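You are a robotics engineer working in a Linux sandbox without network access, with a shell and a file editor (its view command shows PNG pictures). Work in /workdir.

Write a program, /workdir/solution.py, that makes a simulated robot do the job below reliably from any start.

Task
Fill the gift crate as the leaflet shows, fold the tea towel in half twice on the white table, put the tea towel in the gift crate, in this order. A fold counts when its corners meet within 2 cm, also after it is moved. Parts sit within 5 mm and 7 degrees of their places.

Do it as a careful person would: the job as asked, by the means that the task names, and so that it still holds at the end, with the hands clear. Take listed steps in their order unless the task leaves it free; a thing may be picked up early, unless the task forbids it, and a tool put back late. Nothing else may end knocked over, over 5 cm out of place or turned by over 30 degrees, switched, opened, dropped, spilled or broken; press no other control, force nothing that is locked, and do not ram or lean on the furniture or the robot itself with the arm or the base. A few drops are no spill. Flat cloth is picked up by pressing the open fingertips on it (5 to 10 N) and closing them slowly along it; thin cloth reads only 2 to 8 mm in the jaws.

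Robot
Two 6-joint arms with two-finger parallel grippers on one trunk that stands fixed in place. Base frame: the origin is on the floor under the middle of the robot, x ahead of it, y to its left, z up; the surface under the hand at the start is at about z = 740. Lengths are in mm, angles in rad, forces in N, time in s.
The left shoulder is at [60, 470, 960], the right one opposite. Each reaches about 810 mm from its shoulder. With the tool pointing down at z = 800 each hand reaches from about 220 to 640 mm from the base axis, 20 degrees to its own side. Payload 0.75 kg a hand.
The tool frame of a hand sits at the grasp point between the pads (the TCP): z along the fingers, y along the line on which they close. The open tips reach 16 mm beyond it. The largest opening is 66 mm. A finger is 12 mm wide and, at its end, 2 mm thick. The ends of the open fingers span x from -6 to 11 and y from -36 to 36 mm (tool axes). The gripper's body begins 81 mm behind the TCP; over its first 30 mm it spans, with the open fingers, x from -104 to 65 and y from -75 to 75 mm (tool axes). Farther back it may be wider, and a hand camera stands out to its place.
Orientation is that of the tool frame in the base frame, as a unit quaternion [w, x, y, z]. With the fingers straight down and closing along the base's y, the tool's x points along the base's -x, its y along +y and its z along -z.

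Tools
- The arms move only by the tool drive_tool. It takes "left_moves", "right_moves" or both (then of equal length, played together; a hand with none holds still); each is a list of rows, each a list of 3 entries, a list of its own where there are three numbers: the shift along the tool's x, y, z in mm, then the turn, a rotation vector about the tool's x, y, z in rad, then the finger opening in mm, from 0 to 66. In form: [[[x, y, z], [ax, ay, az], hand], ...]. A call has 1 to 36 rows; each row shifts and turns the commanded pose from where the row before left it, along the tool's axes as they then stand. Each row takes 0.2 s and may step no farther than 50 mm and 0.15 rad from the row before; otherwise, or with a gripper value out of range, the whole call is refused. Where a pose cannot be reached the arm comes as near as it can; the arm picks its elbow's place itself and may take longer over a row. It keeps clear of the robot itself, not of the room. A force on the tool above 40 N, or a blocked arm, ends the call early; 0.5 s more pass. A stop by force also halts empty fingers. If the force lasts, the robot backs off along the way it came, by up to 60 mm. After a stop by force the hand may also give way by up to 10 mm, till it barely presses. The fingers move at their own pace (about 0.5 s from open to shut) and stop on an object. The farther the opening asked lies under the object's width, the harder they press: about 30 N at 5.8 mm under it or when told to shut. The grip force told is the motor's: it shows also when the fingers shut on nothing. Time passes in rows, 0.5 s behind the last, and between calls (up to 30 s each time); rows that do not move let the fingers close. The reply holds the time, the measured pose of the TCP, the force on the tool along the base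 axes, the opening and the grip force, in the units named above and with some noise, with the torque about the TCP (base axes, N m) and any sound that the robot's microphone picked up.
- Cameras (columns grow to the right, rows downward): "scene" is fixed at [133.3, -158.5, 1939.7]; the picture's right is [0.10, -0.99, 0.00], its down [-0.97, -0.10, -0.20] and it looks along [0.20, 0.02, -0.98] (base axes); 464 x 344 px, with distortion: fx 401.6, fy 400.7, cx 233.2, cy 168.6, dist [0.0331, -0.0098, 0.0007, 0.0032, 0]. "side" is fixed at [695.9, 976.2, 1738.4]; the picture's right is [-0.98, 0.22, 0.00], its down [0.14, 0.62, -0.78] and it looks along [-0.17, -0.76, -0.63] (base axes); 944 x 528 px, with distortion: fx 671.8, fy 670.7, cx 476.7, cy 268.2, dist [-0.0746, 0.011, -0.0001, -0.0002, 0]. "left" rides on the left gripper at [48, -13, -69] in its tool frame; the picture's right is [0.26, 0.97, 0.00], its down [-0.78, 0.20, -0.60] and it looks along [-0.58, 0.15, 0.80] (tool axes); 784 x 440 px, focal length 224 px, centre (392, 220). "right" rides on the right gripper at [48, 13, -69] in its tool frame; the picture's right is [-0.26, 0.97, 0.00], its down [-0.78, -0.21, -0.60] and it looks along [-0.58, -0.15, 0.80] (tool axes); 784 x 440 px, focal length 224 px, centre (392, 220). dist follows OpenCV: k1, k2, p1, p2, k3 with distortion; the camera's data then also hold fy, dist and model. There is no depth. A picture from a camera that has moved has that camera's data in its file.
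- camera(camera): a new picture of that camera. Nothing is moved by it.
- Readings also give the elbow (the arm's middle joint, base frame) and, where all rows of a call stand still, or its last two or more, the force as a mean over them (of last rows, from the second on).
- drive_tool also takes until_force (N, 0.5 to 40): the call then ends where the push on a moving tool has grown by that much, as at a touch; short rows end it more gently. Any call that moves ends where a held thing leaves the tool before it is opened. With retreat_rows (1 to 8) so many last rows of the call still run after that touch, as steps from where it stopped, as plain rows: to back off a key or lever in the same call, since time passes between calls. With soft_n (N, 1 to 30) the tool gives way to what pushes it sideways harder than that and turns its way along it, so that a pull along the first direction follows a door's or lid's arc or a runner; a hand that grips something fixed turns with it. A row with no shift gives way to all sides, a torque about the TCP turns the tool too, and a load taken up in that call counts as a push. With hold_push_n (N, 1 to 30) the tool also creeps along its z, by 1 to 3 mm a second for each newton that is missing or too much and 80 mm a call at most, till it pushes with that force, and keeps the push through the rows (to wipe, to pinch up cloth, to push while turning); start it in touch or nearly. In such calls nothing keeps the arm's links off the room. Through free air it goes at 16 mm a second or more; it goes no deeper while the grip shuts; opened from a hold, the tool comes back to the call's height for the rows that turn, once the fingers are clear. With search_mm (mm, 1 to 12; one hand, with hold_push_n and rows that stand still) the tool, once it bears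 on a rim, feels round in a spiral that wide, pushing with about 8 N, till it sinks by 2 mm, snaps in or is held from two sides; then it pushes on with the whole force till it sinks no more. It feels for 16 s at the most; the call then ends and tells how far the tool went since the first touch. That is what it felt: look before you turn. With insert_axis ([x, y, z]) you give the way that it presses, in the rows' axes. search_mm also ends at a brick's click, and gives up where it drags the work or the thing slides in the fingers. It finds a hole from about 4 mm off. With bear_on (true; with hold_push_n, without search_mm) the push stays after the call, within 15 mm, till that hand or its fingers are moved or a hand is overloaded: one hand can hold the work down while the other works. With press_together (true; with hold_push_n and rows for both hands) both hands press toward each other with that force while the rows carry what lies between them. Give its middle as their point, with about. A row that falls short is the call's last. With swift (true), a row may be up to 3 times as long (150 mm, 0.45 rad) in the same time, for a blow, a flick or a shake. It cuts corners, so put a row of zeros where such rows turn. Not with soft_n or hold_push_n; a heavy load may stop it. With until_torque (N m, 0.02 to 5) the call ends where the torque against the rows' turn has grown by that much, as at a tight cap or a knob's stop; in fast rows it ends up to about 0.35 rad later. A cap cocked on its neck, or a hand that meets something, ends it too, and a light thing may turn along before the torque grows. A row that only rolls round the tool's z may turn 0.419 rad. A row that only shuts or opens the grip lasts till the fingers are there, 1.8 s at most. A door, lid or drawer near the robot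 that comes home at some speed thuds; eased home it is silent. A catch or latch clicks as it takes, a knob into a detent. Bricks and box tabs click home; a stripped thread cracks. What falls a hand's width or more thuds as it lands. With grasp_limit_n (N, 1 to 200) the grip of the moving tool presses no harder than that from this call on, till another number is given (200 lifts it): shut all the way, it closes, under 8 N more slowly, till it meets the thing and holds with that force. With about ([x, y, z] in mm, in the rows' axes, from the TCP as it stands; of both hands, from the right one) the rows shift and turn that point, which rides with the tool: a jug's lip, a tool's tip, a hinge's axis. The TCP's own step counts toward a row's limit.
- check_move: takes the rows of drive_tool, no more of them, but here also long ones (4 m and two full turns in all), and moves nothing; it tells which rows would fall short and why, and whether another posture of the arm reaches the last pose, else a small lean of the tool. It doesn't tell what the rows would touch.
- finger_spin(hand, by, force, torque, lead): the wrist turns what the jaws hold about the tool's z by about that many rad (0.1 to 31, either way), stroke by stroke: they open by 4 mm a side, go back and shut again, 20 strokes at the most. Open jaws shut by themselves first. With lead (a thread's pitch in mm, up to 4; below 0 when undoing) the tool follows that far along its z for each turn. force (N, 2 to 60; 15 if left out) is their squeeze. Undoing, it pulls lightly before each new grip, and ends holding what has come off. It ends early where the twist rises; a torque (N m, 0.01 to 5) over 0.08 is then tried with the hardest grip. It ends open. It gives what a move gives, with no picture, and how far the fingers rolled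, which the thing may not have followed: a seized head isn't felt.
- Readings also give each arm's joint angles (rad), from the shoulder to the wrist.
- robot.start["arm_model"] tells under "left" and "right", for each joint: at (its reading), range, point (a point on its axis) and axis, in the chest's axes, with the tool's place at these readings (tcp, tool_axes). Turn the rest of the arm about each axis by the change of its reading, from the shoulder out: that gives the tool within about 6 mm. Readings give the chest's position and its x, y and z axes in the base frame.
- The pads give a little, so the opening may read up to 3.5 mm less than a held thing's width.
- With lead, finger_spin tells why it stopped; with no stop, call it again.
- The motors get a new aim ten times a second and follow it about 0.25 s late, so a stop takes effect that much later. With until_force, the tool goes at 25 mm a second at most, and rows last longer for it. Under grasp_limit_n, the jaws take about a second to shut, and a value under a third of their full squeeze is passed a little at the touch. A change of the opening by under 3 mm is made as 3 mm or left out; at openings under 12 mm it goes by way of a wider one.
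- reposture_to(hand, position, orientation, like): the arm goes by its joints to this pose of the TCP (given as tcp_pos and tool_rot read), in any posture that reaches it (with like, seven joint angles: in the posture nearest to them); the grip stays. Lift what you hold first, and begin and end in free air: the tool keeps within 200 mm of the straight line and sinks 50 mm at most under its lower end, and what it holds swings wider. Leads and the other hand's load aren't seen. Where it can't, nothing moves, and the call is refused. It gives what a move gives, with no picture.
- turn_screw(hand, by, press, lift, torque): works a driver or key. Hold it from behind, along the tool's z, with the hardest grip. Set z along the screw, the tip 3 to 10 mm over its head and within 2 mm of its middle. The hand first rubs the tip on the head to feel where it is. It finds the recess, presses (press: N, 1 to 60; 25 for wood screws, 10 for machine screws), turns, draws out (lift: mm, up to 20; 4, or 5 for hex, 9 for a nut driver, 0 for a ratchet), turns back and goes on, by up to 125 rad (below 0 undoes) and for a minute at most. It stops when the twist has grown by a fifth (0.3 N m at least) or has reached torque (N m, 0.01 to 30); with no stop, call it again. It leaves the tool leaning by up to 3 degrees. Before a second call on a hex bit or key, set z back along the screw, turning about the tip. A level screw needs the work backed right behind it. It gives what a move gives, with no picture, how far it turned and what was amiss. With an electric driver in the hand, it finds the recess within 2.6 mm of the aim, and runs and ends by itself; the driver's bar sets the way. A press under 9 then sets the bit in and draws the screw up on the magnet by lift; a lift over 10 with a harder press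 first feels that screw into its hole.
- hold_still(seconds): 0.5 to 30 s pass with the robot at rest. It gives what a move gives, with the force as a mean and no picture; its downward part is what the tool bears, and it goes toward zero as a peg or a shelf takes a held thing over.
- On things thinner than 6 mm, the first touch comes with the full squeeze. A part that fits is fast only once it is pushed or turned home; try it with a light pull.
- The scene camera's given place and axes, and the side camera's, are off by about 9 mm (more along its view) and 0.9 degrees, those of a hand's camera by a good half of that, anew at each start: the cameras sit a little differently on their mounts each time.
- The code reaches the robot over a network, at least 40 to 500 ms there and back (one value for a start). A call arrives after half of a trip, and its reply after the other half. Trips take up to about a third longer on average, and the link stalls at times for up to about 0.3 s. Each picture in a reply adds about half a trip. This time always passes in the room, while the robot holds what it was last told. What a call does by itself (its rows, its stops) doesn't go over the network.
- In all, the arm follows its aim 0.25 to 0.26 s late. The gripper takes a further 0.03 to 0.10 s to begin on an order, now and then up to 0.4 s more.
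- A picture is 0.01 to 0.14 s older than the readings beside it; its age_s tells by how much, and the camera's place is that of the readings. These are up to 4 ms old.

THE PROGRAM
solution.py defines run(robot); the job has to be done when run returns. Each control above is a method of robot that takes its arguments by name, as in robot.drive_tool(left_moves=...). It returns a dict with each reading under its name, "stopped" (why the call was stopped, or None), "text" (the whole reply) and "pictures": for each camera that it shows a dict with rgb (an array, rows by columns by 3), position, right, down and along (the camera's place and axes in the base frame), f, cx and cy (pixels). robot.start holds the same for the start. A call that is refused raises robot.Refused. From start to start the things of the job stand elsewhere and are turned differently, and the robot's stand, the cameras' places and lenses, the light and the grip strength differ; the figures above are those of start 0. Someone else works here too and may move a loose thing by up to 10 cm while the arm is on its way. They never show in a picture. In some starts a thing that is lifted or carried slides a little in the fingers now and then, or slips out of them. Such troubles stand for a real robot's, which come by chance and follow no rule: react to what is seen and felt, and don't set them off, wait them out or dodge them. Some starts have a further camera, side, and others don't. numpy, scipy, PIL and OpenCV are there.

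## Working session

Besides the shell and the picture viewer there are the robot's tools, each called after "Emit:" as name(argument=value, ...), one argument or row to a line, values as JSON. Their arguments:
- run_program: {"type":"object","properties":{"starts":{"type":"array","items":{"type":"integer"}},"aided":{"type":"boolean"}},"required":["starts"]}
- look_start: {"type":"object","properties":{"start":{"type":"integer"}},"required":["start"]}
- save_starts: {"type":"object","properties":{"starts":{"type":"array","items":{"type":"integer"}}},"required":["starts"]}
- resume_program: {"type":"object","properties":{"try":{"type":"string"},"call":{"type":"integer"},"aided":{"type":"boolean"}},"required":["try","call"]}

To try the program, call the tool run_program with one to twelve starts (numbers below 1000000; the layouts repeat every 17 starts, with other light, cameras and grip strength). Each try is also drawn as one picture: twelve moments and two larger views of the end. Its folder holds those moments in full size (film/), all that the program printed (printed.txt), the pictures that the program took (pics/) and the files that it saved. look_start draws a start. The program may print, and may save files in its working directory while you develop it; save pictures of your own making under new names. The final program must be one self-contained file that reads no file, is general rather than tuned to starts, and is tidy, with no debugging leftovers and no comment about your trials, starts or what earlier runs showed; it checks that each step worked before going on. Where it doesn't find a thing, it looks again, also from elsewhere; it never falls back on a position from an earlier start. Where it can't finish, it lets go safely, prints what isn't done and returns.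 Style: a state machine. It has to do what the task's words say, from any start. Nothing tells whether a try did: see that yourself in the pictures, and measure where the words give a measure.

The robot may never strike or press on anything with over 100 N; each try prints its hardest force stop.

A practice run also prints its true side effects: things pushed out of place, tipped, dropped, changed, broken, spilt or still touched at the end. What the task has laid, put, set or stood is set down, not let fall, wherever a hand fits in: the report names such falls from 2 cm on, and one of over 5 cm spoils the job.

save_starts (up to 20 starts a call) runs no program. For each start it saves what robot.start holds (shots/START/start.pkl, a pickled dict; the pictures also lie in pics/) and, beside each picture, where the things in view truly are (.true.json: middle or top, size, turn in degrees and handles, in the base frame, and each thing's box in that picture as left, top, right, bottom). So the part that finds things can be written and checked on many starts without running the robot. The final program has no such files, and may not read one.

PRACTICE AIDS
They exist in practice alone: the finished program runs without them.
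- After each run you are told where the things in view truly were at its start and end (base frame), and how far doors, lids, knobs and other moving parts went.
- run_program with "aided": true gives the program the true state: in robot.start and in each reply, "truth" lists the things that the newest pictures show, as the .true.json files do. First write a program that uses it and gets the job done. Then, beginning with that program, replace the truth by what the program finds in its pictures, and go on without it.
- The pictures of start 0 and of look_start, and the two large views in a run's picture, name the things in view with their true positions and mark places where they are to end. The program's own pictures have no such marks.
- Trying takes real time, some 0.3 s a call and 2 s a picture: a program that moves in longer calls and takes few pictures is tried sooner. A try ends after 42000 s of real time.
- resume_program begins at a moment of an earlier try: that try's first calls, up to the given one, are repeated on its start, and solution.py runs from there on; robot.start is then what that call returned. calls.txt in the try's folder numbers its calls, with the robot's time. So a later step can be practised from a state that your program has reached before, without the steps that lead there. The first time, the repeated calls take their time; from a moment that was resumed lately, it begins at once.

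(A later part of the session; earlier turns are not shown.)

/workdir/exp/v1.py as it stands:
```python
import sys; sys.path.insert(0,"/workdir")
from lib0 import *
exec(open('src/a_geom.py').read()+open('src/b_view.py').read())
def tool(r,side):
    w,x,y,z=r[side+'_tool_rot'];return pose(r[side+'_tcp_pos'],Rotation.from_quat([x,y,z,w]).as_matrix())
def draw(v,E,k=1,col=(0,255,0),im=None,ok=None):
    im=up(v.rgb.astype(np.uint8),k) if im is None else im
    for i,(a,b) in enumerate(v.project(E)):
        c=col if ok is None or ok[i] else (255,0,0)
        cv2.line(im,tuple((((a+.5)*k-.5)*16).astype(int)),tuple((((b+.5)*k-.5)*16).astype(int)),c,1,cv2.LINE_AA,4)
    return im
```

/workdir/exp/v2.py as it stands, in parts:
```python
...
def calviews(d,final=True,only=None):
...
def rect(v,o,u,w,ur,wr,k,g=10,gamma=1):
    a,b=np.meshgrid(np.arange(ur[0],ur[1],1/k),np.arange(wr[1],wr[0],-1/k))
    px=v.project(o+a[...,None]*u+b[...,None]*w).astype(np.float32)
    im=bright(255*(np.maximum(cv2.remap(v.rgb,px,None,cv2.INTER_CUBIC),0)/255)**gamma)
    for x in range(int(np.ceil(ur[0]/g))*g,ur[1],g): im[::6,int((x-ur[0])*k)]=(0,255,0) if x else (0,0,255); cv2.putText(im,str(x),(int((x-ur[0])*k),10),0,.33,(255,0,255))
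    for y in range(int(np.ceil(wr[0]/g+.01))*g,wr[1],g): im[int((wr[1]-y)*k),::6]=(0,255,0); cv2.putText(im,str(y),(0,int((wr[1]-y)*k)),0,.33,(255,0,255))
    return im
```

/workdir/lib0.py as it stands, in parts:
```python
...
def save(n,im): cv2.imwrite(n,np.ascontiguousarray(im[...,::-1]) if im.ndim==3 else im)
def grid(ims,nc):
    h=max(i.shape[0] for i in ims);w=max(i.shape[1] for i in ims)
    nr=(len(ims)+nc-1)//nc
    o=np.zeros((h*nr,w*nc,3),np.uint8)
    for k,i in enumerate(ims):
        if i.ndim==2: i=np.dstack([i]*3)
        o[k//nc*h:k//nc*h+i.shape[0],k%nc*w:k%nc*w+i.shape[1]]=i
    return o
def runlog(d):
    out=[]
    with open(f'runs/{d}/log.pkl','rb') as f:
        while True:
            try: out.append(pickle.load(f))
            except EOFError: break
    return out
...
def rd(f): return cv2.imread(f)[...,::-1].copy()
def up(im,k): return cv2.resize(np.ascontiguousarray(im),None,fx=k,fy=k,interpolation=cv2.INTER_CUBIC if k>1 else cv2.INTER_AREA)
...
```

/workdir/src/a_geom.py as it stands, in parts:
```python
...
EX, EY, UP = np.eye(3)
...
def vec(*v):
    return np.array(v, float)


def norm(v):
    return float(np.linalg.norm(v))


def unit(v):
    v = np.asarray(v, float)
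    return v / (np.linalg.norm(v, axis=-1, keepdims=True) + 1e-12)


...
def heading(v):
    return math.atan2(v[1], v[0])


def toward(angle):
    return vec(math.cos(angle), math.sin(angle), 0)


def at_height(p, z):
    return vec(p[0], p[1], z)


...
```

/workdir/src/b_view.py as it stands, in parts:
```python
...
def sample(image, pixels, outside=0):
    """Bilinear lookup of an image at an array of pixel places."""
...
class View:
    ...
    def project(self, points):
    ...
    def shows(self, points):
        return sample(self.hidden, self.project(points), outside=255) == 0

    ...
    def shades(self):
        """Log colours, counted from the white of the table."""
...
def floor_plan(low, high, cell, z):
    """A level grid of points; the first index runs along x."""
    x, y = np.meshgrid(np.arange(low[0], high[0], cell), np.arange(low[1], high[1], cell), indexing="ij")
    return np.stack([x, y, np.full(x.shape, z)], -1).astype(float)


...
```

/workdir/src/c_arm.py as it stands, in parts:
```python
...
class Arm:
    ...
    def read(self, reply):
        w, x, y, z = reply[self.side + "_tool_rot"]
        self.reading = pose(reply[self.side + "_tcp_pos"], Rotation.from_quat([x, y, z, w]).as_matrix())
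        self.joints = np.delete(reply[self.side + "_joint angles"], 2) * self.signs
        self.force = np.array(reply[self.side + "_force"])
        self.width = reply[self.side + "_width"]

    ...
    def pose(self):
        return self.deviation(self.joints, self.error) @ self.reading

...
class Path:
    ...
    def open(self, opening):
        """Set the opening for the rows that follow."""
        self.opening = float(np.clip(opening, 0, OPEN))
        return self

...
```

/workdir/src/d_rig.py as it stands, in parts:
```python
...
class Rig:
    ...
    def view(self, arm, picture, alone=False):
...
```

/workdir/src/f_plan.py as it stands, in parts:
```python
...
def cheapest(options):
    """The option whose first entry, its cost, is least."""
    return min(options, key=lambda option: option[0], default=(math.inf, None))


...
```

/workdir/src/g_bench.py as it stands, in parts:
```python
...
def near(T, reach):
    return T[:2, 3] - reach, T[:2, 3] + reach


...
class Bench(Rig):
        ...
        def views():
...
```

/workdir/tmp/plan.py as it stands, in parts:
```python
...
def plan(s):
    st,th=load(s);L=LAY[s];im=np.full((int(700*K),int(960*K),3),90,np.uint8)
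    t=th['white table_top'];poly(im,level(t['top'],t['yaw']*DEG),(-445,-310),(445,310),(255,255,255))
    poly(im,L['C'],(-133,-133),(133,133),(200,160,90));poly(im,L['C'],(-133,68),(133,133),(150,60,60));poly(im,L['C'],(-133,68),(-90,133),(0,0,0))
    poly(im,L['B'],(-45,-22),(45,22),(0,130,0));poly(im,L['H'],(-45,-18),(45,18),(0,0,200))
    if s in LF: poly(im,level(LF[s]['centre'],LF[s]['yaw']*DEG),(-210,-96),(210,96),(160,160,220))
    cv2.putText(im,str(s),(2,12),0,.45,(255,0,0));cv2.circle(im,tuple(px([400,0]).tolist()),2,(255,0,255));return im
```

View /workdir/tmp/a.png

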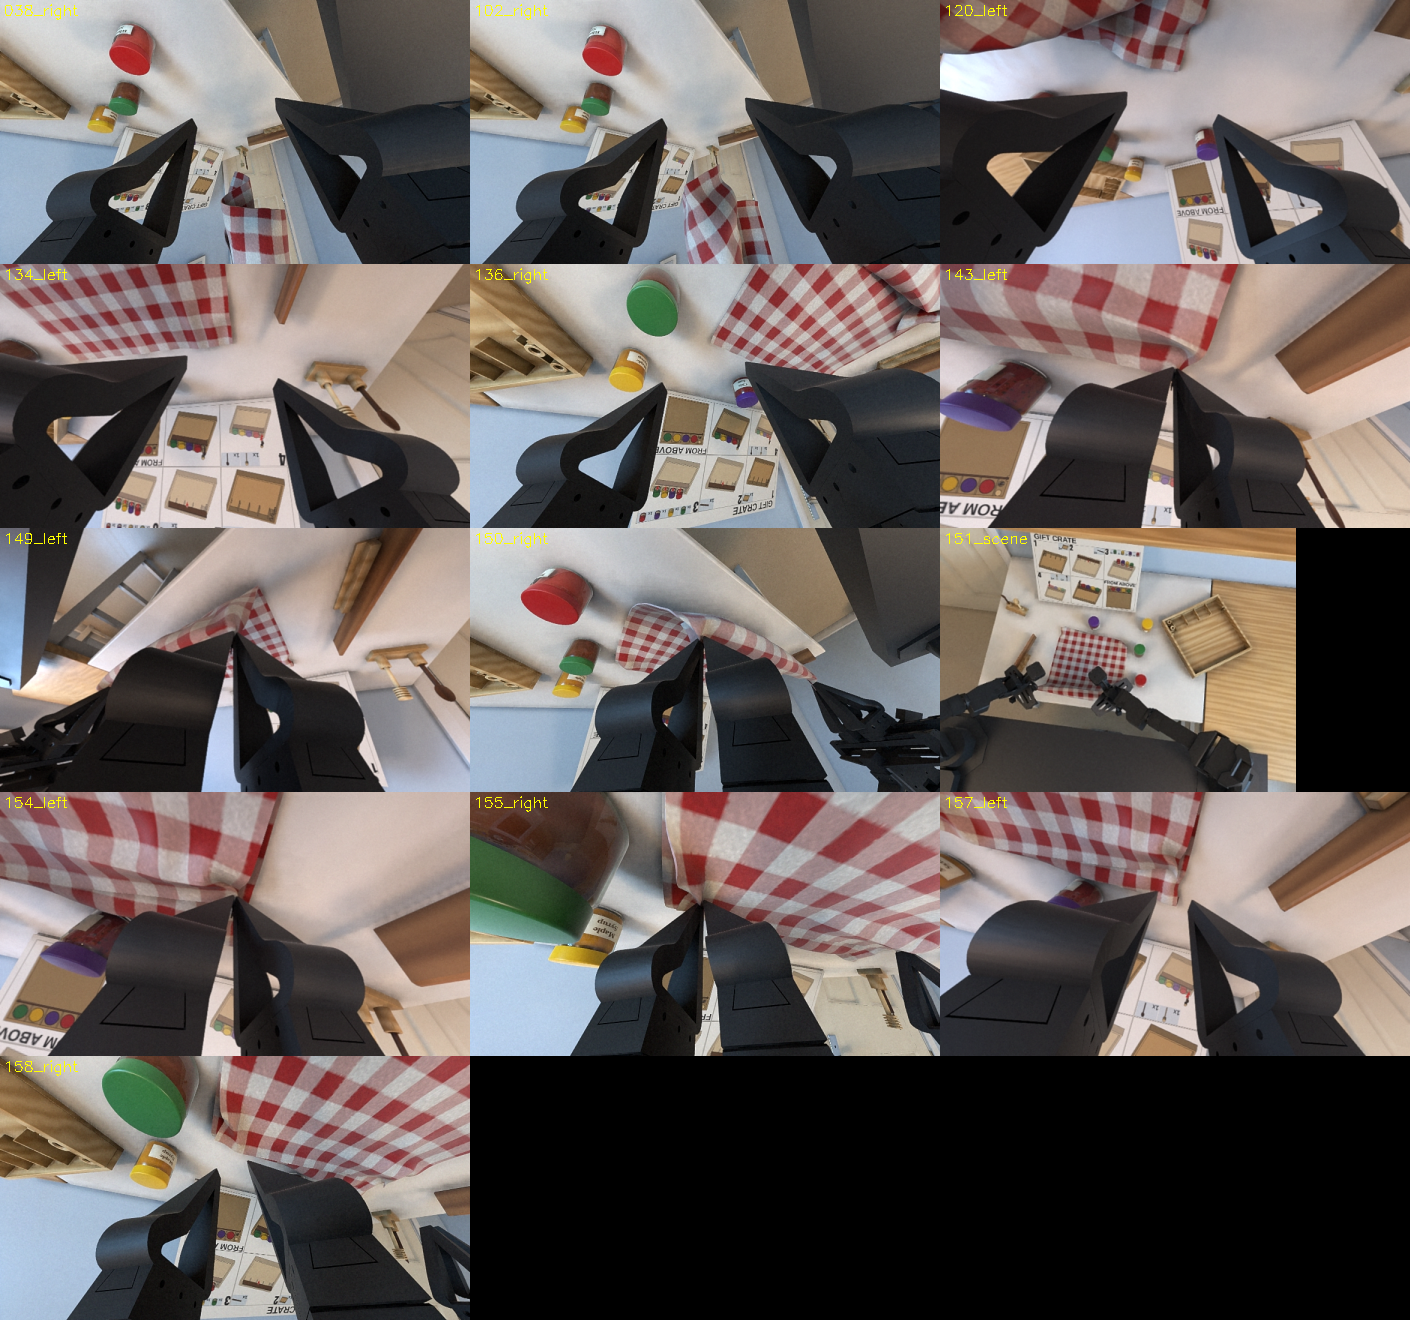

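```bash
cd /workdir && cat > tmp/hang.py <<'E'
import lib0,glob,numpy as np,sys
for d in sorted(glob.glob('runs/01[1-9]*')+glob.glob('runs/00[4-6]*')):
    try: L=lib0.runlog(d[5:])
    except Exception: continue
    out=[];last=None
    for n,name,kw,r,t in L:
        for th in r.get('truth') or []:
            if th['name']=='tea towel':
                C=np.array(th['own_corners']);k=C[:,2].argmax();keys=th
                if C[k,2]>1180 and name=='drive_tool':
                    D=[int(np.linalg.norm(C[k]-C[j])) for j in (k^1,3-k,k^2)]
                    if last is None or k!=last[0] or max(abs(np.subtract(D,last[1])))>25: out.append('%d:c%d z%d %s'%(n,k,C[k,2],D))
                    last=(k,D)
    if out: print(d,' | '.join(out))
print(keys)
E
python3 tmp/hang.py; grep -h 'folded\|before release' runs/01[3-9]*/dbg.txt | sed 's/  */ /g; s/\. / /g; s/\.\]/]/g; s/\[ /[/g'; grep -h -i 'trial\|after' runs/015*/dbg.txt | sed 's/  */ /g; s/\. / /g; s/\.\]/]/g; s/\[ /[/g' | cut -c1-200 | head -16
python3 - <<'E'
from lib0 import *
ims=[rd(f) for s in (57,40,6,91) for f in sorted(glob.glob(f'runs/021_start{s}/film/0[5-9]*.png'))]
print(ims[0].shape)
ims=[rd(f) for f in ['runs/021_start74/im/114_scene.png','runs/021_start74/im/116_scene.png','runs/021_start74/im/129_scene.png','runs/021_start74/im/147_scene.png','runs/021_start74/im/151_scene.png']]
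save('tmp/a.png',grid([up(i[40:280,0:260],1.7) for i in ims],3))
E
```

```text
runs/004_start12 32:c0 z1186 [288, 351, 451]
runs/011_start20 280:c2 z1211 [192, 342, 428]
runs/017_start30 13:c2 z1189 [158, 286, 373] | 28:c0 z1237 [278, 372, 476]
runs/018_start43 338:c2 z1224 [210, 340, 409] | 353:c0 z1202 [203, 354, 434]
runs/018_start51 356:c0 z1224 [256, 377, 471]
{'name': 'tea towel', 'centre': [471.0, -343.0, 765.0], 'corners': [[412.0, -245.0, 761.0], [404.0, -402.0, 747.0], [565.0, -394.0, 751.0], [548.0, -255.0, 757.0]], 'top_z': 812.0, 'own_corners': [[379.0, -325.0, 747.0], [528.0, -267.0, 765.0], [529.0, -265.0, 768.0], [526.0, -300.0, 750.0]], 'lies_open': 0.2}
[35 453s] before release [484 -34 741] [474 257 741] [463 251 743] [469 -20 742] [460.17 236.48 740 ] [468.11 -17.87 740 ]
[38 456s] folded [485 -34 741] [475 258 741] [475 259 749] [475 -22 743]
[416 561s] before release [379 -100 742] [487 142 742] [457 146 750] [378 -95 741] [463.96 158.68 740 ] [394.45 -87.7 740 ]
[419 564s] folded [389 -111 745] [491 142 742] [472 126 745] [388 -106 741]
[33 453s] before release [512 -92 741] [519 184 741] [505 179 756] [485 -84 743] [486.58 181.82 740 ] [480.92 -74.12 740 ]
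[36 456s] folded [514 -92 741] [519 184 741] [516 193 747] [497 -85 743]
[65 502s] before release [358 -71 743] [475 53 741] [472 163 749] [475 136 755] [464.71 131.73 740 ] [452.84 -7.77 740 ]
[68 504s] folded [359 -71 741] [475 53 741] [475 163 741] [474 160 747]
(400, 640, 3)
```

View /workdir/tmp/a.png

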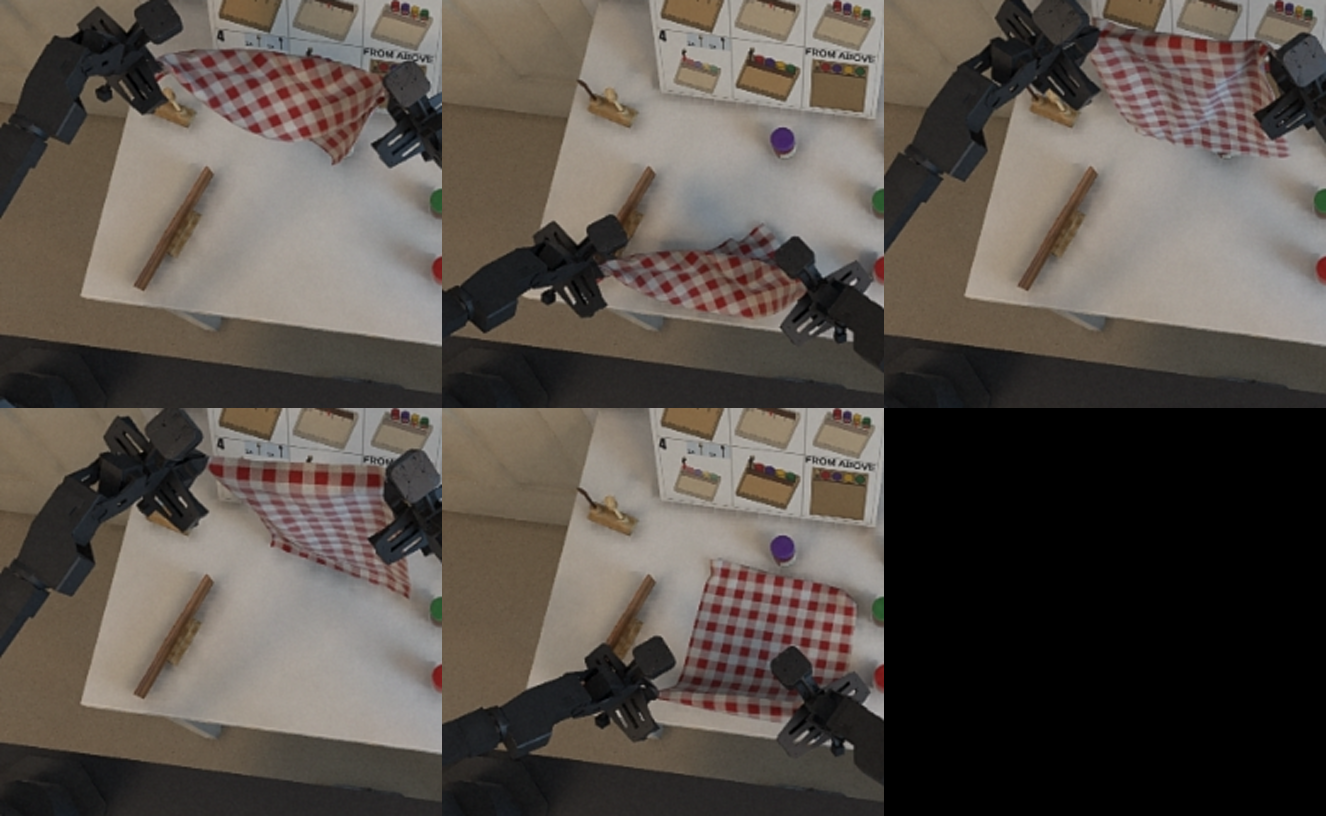

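```bash
cd /workdir
cat exp/v2.py; grep -l 'out of reach' runs/0*/log.pkl; sed -n 1,75p src/b_view.py
```

```text
import sys; sys.path.insert(0,"/workdir")
from lib0 import *
for _f in sorted(glob.glob('src/*.py')): exec(compile(open(_f).read(),_f,'exec'))
exec('def tool'+open('exp/v1.py').read().split('def tool')[1])
def g6(g): return np.r_[g[:3], g[3:] / DEG].round(1)
def calviews(d,final=True,only=None):
    "dict n -> calibrated View (with .cam .tool .truth .read)"
    C=pickle.load(open(f'runs/{d}/views.pkl','rb'));out={};th={}
    for n,name,kw,r,t in runlog(d):
        if 'left_tcp_pos' in r:last=r
        for t in r.get('truth') or []: th[t['name']+('_top' if 'top' in t else '')]=t
        if n in C and (only is None or n in only):
            (c,p),=r['pictures'].items();p=dict(p,rgb=rd(f'runs/{d}/'+p['rgb']));v=View(p,C[n][0 if final else 1]);v.picture=p
            v.hidden=np.unpackbits(C[n][2])[:v.hidden.size].reshape(v.hidden.shape)*255;v.cam=c;v.arm=None if c=='scene' else c;v.tool=C[n][3];v.truth=dict(th);v.rd=last;v.n=n;out[n]=v
    return out
def tpose(t,z=740): return pose(at_height(t['centre'],z),rot(t['yaw']*DEG*UP))
def bright(im): return np.clip(im*min(2.5,200/np.percentile(im,90)),0,255).astype(np.uint8)
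def rect(v,o,u,w,ur,wr,k,g=10,gamma=1):
    a,b=np.meshgrid(np.arange(ur[0],ur[1],1/k),np.arange(wr[1],wr[0],-1/k))
    px=v.project(o+a[...,None]*u+b[...,None]*w).astype(np.float32)
    im=bright(255*(np.maximum(cv2.remap(v.rgb,px,None,cv2.INTER_CUBIC),0)/255)**gamma)
    for x in range(int(np.ceil(ur[0]/g))*g,ur[1],g): im[::6,int((x-ur[0])*k)]=(0,255,0) if x else (0,0,255); cv2.putText(im,str(x),(int((x-ur[0])*k),10),0,.33,(255,0,255))
    for y in range(int(np.ceil(wr[0]/g+.01))*g,wr[1],g): im[int((wr[1]-y)*k),::6]=(0,255,0); cv2.putText(im,str(y),(0,int((wr[1]-y)*k)),0,.33,(255,0,255))
    return im
runs/018_start43/log.pkl
runs/021_start40/log.pkl
runs/021_start57/log.pkl
runs/021_start91/log.pkl


# --------------------------------------------------------------------------
# Pictures, and fitting the edges of a model to them
# --------------------------------------------------------------------------

TABLE = 740.0
# Direction (degrees) in the plane of log red and log blue over green, its tolerance, and full strength.
HUES = {"red": (2, 13, 0.7), "purple": (66, 18, 0.5), "yellow": (-83, 11, 0.6), "green": (-148, 25, 0.4),
        "wood": (-50, 24, 0.24)}


def camera_pose(picture):
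    axes = np.column_stack([picture["right"], picture["down"], picture["along"]])
    return pose(picture["position"], Rotation.from_matrix(axes).as_matrix())


def sample(image, pixels, outside=0):
    """Bilinear lookup of an image at an array of pixel places."""
    flat = np.clip(np.nan_to_num(pixels), -1e4, 1e4).astype(np.float32).reshape(-1, 2)
    padded = np.pad(flat, ((0, 512 - len(flat) % 512), (0, 0))).reshape(-1, 512, 2)
    values = cv2.remap(image, padded, None, cv2.INTER_LINEAR, borderValue=(outside,) * 4)
    values = values.reshape((-1,) + image.shape[2:])[:len(flat)]
    return values.reshape(np.shape(pixels)[:-1] + image.shape[2:])


class View:
    """A picture with its camera. `hidden` marks what the robot itself covers."""

    def __init__(self, picture, T=None, tints=None):
        self.tints = [] if tints is None else tints  # how white has looked in this camera's pictures
        self.rgb = np.asarray(picture["rgb"], np.float32)
        self.T = camera_pose(picture) if T is None else T
        self.focal = vec(picture["f"], picture.get("fy", picture["f"]))
        self.centre = vec(picture["cx"], picture["cy"]) - 0.5
        self.dist = np.asarray(picture.get("dist", np.zeros(5)), float)
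        self.hidden = np.zeros(self.rgb.shape[:2], np.uint8)

    @property
    def eye(self):
        return self.T[:3, 3]

    def project(self, points):
        c = (np.asarray(points, float) - self.eye) @ self.T[:3, :3]
        u = np.clip(c[..., :2] / np.maximum(c[..., 2:], 1e-3), -30, 30)
        if self.dist.any():
            k1, k2, p1, p2, k3 = self.dist
            x, y = u[..., :1], u[..., 1:]
            r = np.minimum(x * x + y * y, 1.5)
            skew = np.concatenate([2 * p1 * x * y + p2 * (r + 2 * x * x),
                                   p1 * (r + 2 * y * y) + 2 * p2 * x * y], -1)
            u = u * (1 + r * (k1 + r * (k2 + r * k3))) + skew
        return u * self.focal + self.centre

    def rays(self, pixels):
        u = (np.asarray(pixels, float) - self.centre) / self.focal
        if self.dist.any():
            u = cv2.undistortPoints(u.reshape(-1, 1, 2), np.eye(3), self.dist).reshape(u.shape)
        return unit(np.concatenate([u, np.ones_like(u[..., :1])], -1) @ self.T[:3, :3].T)

    def on_plane(self, pixels, point, normal=UP):
        d = self.rays(pixels)
        return self.eye + d * (((point - self.eye) @ normal) / (d @ normal))[..., None]

    def on_level(self, pixels, z):
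        return self.on_plane(pixels, z * UP)

    def shows(self, points):
        return sample(self.hidden, self.project(points), outside=255) == 0

    def cover(self, parts, margin=0):
        """A mask of the pixels that convex parts take up."""
        mask = np.zeros_like(self.hidden)
        for part in parts:
            depth = (part - self.eye) @ self.T[:3, 2] - 8
```

```bash
cd /workdir && cat src/f_plan.py; grep -n '^def \|^class \|^[A-Z_, ]* = ' src/a_geom.py | cut -d: -f2- | cut -c1-100 | tr '\n' ';'
```

```text
# --------------------------------------------------------------------------
# The parts of the crate as the leaflet shows them, and the ways to hold them
# --------------------------------------------------------------------------

ROUND = [level((0, 0, 0), k * math.pi / 12) for k in range(24)]
QUARTERS, TWOFOLD = ROUND[::6], ROUND[::12]


class Grip:
    """A tool pose in a part's frame, with the fingertips `depth` beyond a point of the part."""

    def __init__(self, point, yaw, lean, width, cost=0.0, final=True, depth=6.0):
        R = downward(yaw * DEG, lean * DEG)
        self.tool = pose(point - R @ (TIP - depth * UP), R)
        self.width, self.cost, self.final = width, cost, final
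        self.wide, self.ajar = min(OPEN, width + 30), width + 7

    def fits(self, width):
        return max(self.width - 4.5, 1.2) < width < self.width + 3.5


class Part:
    """`home` is its place in the crate, reached from `entry` mm above; `turns` leave it looking the same."""

    def __init__(self, name, model, home, entry, turns, grips, wobble=0.012):
        self.name, self.model, self.entry, self.turns = name, model, entry, turns
        self.wobble = wobble  # how far it may lean in its place
        self.home = pose(at_height(home, Crate.FLOOR))
        self.grips = [grip for grip in grips if clearance(hand(grip.width + 4), grip.tool, [(model, pose())]) > 0.5]
        self.pose = None  # where it stands, if that is known
        self.last = None  # where it was before it went astray
        self.arm = self.grip = self.in_hand = None
        self.packed, self.retries = False, 0


def leaflet_parts():
    """The divider first, then the jars, then the spoon and the dipper."""
    leans = (-15, 0, 15, 25, 35, 45)
    divider = [Grip((x, 0, 31), 0, lean, 6, abs(lean - 10) / 30 - x / 6, depth=4) for lean in leans for x in (0, -30)]
    divider += [Grip((x, 0, 28), 0, lean, 6, abs(x) / 30, final=False) for x, lean in
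                [*itertools.product((-55, -70, -85), (35, 45, 55)), (-100, 25), (70, -35), (85, -20), (100, 0)]]
    jar = [Grip((0, 0, z), 0, lean, 44, abs(lean - 10) / 30 + z / 20) for lean in leans[1:] + (55,) for z in (42, 50)]
    shaft = [(z, lean) for z in (42, 50) for lean in (45, 55, 65, 90)]
    spoon = [Grip((0, 0, 86), 0, lean, 4, abs(lean - 30) / 20) for lean in leans]
    spoon += [Grip((0, 0, 88), 90, lean, 20, 5 + abs(lean - 25) / 30) for lean in leans]
    spoon += [Grip((0, 0, z), yaw, lean, 7, 1 + abs(yaw - 90) / 60) for z, lean in shaft for yaw in range(0, 180, 15)]
    dipper = [Grip((0, 0, 86), 0, lean, 19, abs(lean - 30) / 20) for lean in leans]
    dipper += [Grip((0, 0, z), 0, lean, 7, 1.0, final=False) for z, lean in shaft]
    return ([Part("divider", DIVIDER, (0, Crate.SLOT), 34, TWOFOLD, divider)]
            + [Part(colour + " jar", JARS[colour], bay, 42, ROUND, jar) for colour, bay in Crate.BAYS.items()]
            + [Part("spoon", SPOON, Crate.SOCKETS["spoon"], 28, TWOFOLD, spoon, 0.04),
               Part("dipper", DIPPER, Crate.SOCKETS["dipper"], 28, ROUND, dipper, 0.04)])


# --------------------------------------------------------------------------
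# Choosing grips and ways that keep clear of everything
# --------------------------------------------------------------------------

# The table, the robot's own stand, the wall and its shelf.
ROOM = Solid(box((100, -1100, 600), (900, 600, TABLE)), box((-200, -800, 600), (160, 800, 852)),
             box((815, -1100, 600), (950, 1100, 1500)), box((470, -1100, 1380), (950, 1100, 1500)))
MEETINGS = [vec(400, 0, 880), vec(360, -50, 880), vec(360, 50, 880)]


def backed(T, distance):
    return shifted(T, -distance * T[:3, 2])


def cheapest(options):
    """The option whose first entry, its cost, is least."""
    return min(options, key=lambda option: option[0], default=(math.inf, None))


def access(arm, part, T, grip, opening, obstacles):
    """The cost of the easiest way to reach a part at T with a grip, and the part's pose turned to suit it."""
    options = []
    for turned in (T @ turn for turn in part.turns):
        tool = turned @ grip.tool
        cost = arm.strain(tool)
        if cost < math.inf:
            cost += (arm.strain(shifted(tool, (part.entry + 20) * UP)) + arm.strain(backed(tool, 50))) / 3
            options.append((cost + grip.cost, turned))
    best = (math.inf, None)
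    for cost, turned in sorted(options, key=lambda option: option[0]):
        if cost >= best[0]:
            break
        tool = turned @ grip.tool
        room = min(clearance(hand(width), backed(tool, distance), obstacles, 12)
                   for width, distance in ((opening, 0), (opening, 25), (OPEN, 65)))
        if room > 1:
            best = cheapest([best, (cost + 4 * ramp(room, 12, 1) ** 2, turned)])
    return best


def accesses(arm, part, T, obstacles, placing):
    """(cost, grip, turned pose) for each grip with which the part can be picked at T, or placed there."""
    found = [(*access(arm, part, T, grip, grip.ajar if placing else grip.wide, obstacles), grip)
             for grip in part.grips if grip.final or not placing]
    return sorted(((cost, grip, turned) for cost, turned, grip in found if cost < math.inf), key=lambda o: o[0])


def meeting(part, giver, held, taker, grip):
    """The cost of passing the part from the grip `held` to `grip`, its pose for that, and the taker's turn."""
    best = (math.inf, None, None)
    places = [(giver.strain(T @ held.tool) + giver.strain(backed(T @ held.tool, 50)) / 3, T)
              for T in (pose(point) @ turn for point in MEETINGS for turn in ROUND)]
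    places = [place for place in places if place[0] < 3]
    for turn in part.turns[::2 if part.turns is ROUND else 1]:
        tool = turn @ grip.tool
        room = min(clearance(hand(grip.wide), backed(tool, coming), [(hand(held.wide), backed(held.tool, leaving))])
                   for coming, leaving in ((50, 0), (0, 0), (0, 25), (0, 50)))
        if room > 12:
            crowding = 3 * ramp(room, 30, 12) ** 2
            best = cheapest([best] + [(crowding + cost + taker.strain(T @ tool) + taker.strain(backed(T @ tool, 60)) / 3,
                                       T, turn) for cost, T in places if crowding + cost < best[0]])
    return best


def handover(part, giver, picks, taker, placings):
    """The cheapest (cost, pick, placing, meeting pose, turn) that joins a pick with a placing."""
    best = (math.inf, None)
    pairs = sorted(itertools.product(picks, placings), key=lambda pair: pair[0][0] + pair[1][0])
    for pick, placing in pairs:
        if pick[0] + placing[0] + 1.5 >= best[0]:
            break
        if norm(apply(pick[1].tool, TIP) - apply(placing[1].tool, TIP)) > 25:
            cost, T, turn = meeting(part, giver, pick[1], taker, placing[1])
            best = cheapest([best, (cost + pick[0] + placing[0], pick, placing, T, turn)])
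    return best


def route(arm, T, opening, load, obstacles):
    """A path to T, lifted as far as is needed to pass the obstacles. `load` is the part in the hand."""
    shape = hand(round(max(arm.width, opening)))

    def room(tool):
        carried = [(shape, tool)] + ([] if load is None else [(load.model, tool @ load.in_hand)])
        return np.array([min(clearance(*body, [obstacle], 22) for body in carried) for obstacle in obstacles])

    def raised(tool, z):
        inward = unit(at_height(arm.shoulder - tool[:3, 3], 0))
        lifted = [shifted(tool, (z - tool[2, 3]) * (UP + slope * inward)) for slope in (0, 0.4, 1)]
        return next((above for above in lifted if z > tool[2, 3] and arm.strain(above) < math.inf), tool)
    start = arm.goal
    enough, options = np.minimum(room(start), room(T)) - 2, []
    for lift in (0, 25, 50, 85, 130, 200):
        z = min(start[2, 3], T[2, 3]) + lift
        stops = [start, raised(start, z), raised(T, z), T]
        least = np.min([room(tool) for A, B in zip(stops, stops[1:]) for tool in arm.between(A, B, 30)], 0)
        lack = (np.maximum(enough - least, 0) * (1 + 9 * ramp(least, 12, 0))).sum()
        options.append((lack + lift / 12, stops))
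        if lack < 2:
            break
    dbg('  route', arm.side, [round(o[0]) for o in options]) if len(options) > 1 else 0  # DEV
    stops, path = cheapest(options)[1], Path(arm).open(opening)
    for A, B in zip(stops, stops[1:]):
        if A is not B:
            path.swing(B, 100 if load is None else 60)
    return path


def side_look(arm, tool, obstacles):
    """A pose from which the hand's camera sees what lies between the fingertips at `tool` from one side."""
    def cost(T):
        return arm.strain(T) + 20 * ramp(clearance(hand(OPEN), T, obstacles), 25, 5)
    poses = [backed(tool @ pose(TIP, rot(angle * EX)) @ pose(-TIP), 95) for angle in (-0.55, 0.55)]
    least, T = cheapest((cost(T), T) for T in poses)
    return T if least < 12 else None


def gaze(arm, point, distance, yaw=0.0, lean=0.25):
    """A pose from which the hand's camera sees a point past the fingers; yaw counts from the arm's own way."""
    options, way = [], heading(point - arm.shoulder)
    for more_lean, less_yaw in itertools.product((0, 0.15, -0.15, 0.3, 0.45, 0.6, 0.75), (1, 0.5, 0)):
        R = downward(way + yaw * less_yaw, lean + more_lean)
        T = pose(point - R @ (vec(48, 0, -69) + distance * unit((-0.2, 0, 1))), R)
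        options.append((arm.strain(T) + 3 * abs(more_lean) + 2 * (1 - less_yaw) + 9 * ramp(T[2, 3], 880, 840), T))
    cost, T = cheapest(options)
    return T if cost < 9 or distance > 700 else gaze(arm, point, distance + 60, yaw, lean)
DEG = math.pi / 180;EX, EY, UP = np.eye(3);TOOL_DOWN = np.diag([-1.0, 1.0, -1.0]);def vec(*v):;def norm(v):;def unit(v):;def wrap(angle, period=2 * math.pi):;def ramp(x, zero, one):;def heading(v):;def toward(angle):;def at_height(p, z):;def rot(v):;def rotvec(R):;def pose(p=(0, 0, 0), R=np.eye(3)):;    T = np.eye(4);def level(p, yaw=0.0):;def twist(x):;def inv(T):;def apply(T, points):;def shifted(T, d):;def nudged(T, x):;def gap(A, B):;def downward(yaw, lean=0.0, lean_to=None):;def tool_yaw(T):;    R = T[:3, :3] @ TOOL_DOWN;def box(lo, hi):;def cylinder(radius, low, high, sides=16):;def ellipsoid(radii, height):;def pieces(a, b, length):;class Solid:;def clearance(solid, T, others, far=30.0):;
```

```bash
cd /workdir && cat > tmp/c1.py <<'E'
exec(open('exp/v2.py').read())
np.set_printoptions(precision=1,suppress=True,linewidth=200)
def pix(view,mode):
    r=view.shades@vec(1,-1.8,.8)
    red=(r>0.11)&(view.shades[...,0]>-1.9)&(view.hidden==0)
    labels,count=ndimage.label(red,np.ones((3,3)));sizes=np.r_[0,np.bincount(labels.ravel())[1:]]
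    m=(sizes>max(150,sizes.max()/6))[labels]
    med=np.median(r[m]) if m.any() else 0
    if mode: m&=r>mode*med
    return (ndimage.binary_fill_holes(m)>view.hidden).astype(np.uint8),med
def corner2(points,outward):
    tip = points[(points @ outward).argmax()]
    close = points[np.linalg.norm(points - tip, axis=1) < 60] - tip
    wedges = []
    for angle in heading(-close.mean(0)) + np.linspace(-0.5, 0.5, 41):
        normals = np.array([toward(angle - math.pi / 4), toward(angle + math.pi / 4)])
        apex = (close @ normals.T).max(0) @ normals
        wedges.append((norm(apex) + 5 * norm(toward(angle) + unit(close.mean(0))), apex, -toward(angle)))
    _, apex, inward = cheapest(wedges)
    return tip + apex * min(1, 6 / (norm(apex) + 1e-6)),inward,norm(apex)
ims=[];R={}
for d in sorted(glob.glob('runs/01[1-9]*/views.pkl')+glob.glob('runs/021*/views.pkl')):
    d=d.split('/')[1]
    ns=[int(f.split('/')[-1][:3]) for f in glob.glob(f'runs/{d}/im/*scene.png')]
    for n,v in calviews(d,only=[n for n in ns if n>5]).items():
        if 'tea towel' not in v.truth or v.truth['tea towel']['lies_open']<.3: continue
        C=np.array(v.truth['tea towel']['own_corners'])
        for k in range(4):
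            if max(C[k,2],C[k^1,2])>748 or norm(C[k]-C[k^1])<260: continue
            a=unit(at_height(C[k^1]-C[k],0));b=np.cross(UP,a);b*=np.sign(b@(v.truth['tea towel']['centre']-C[k]));inw=unit(a+b)
            if not v.shows(C[k]+[12*toward(t) for t in range(6)]).all() or b[0]>0: continue
            o=[]
            for mode in (0,.4,.55):
                m,med=pix(v,mode);plan=floor_plan(*near(pose(C[k]),70),1.,742);P=plan[sample(255*m,v.project(plan))>127]
                tip,iw,bl=corner2(P,-inw);e=tip-C[k];o.append(np.r_[-e@b,-e@a,bl].round().astype(int));R.setdefault(mode,[]).append(o[-1])
            print(d,n,k,round(med,2),*o)
            im=rect(v,at_height(C[k],742),EX,EY,(-50,50),(-50,50),1.5,g=50);cv2.circle(im,(int(75+1.5*e[0]),int(75-1.5*e[1])),2,(0,0,255),-1);ims.append(im)
for m in R: print(m,np.median(R[m],0))
save('tmp/a.png',grid(ims,8))
E
python3 tmp/c1.py
```

```text
011_start20 319 3 0.25 [ 5 -1  9] [ 5 -1  9] [-1  4  9]
013_start20 29 0 0.24 [16  8  6] [16  8  6] [17  6  7]
013_start20 29 1 0.24 [14  7  6] [14  7  6] [15  3  7]
018_start43 421 0 0.27 [ 9 16 16] [ 9 16 16] [10 11 18]
018_start43 421 1 0.27 [0 2 4] [0 2 4] [ 3 -2  5]
018_start43 429 0 0.27 [ 7 18 15] [ 7 18 15] [ 5 16 17]
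018_start43 429 1 0.27 [2 1 3] [2 1 3] [ 3 -2  5]
019_start20 29 0 0.24 [6 4 7] [6 4 7] [7 3 6]
019_start20 29 1 0.24 [ 7 21 25] [ 7 21 25] [ 7 20 24]
019_start20 38 0 0.25 [4 5 6] [4 5 6] [6 2 5]
019_start20 38 1 0.25 [ 6 22 25] [ 6 22 25] [ 1 25 26]
019_start20 38 2 0.25 [ 33 -11  24] [ 33 -11  24] [ 36 -16  22]
019_start20 38 3 0.25 [22 11  6] [22 11  6] [23  7  5]
021_start74 151 0 0.25 [ 15 -15  25] [ 15 -15  25] [ 15 -15  23]
021_start74 151 1 0.25 [-2 -1 14] [-2 -1 14] [-4  0 13]
0 [7. 5. 9.]
0.4 [7. 5. 9.]
0.55 [7. 3. 9.]
```

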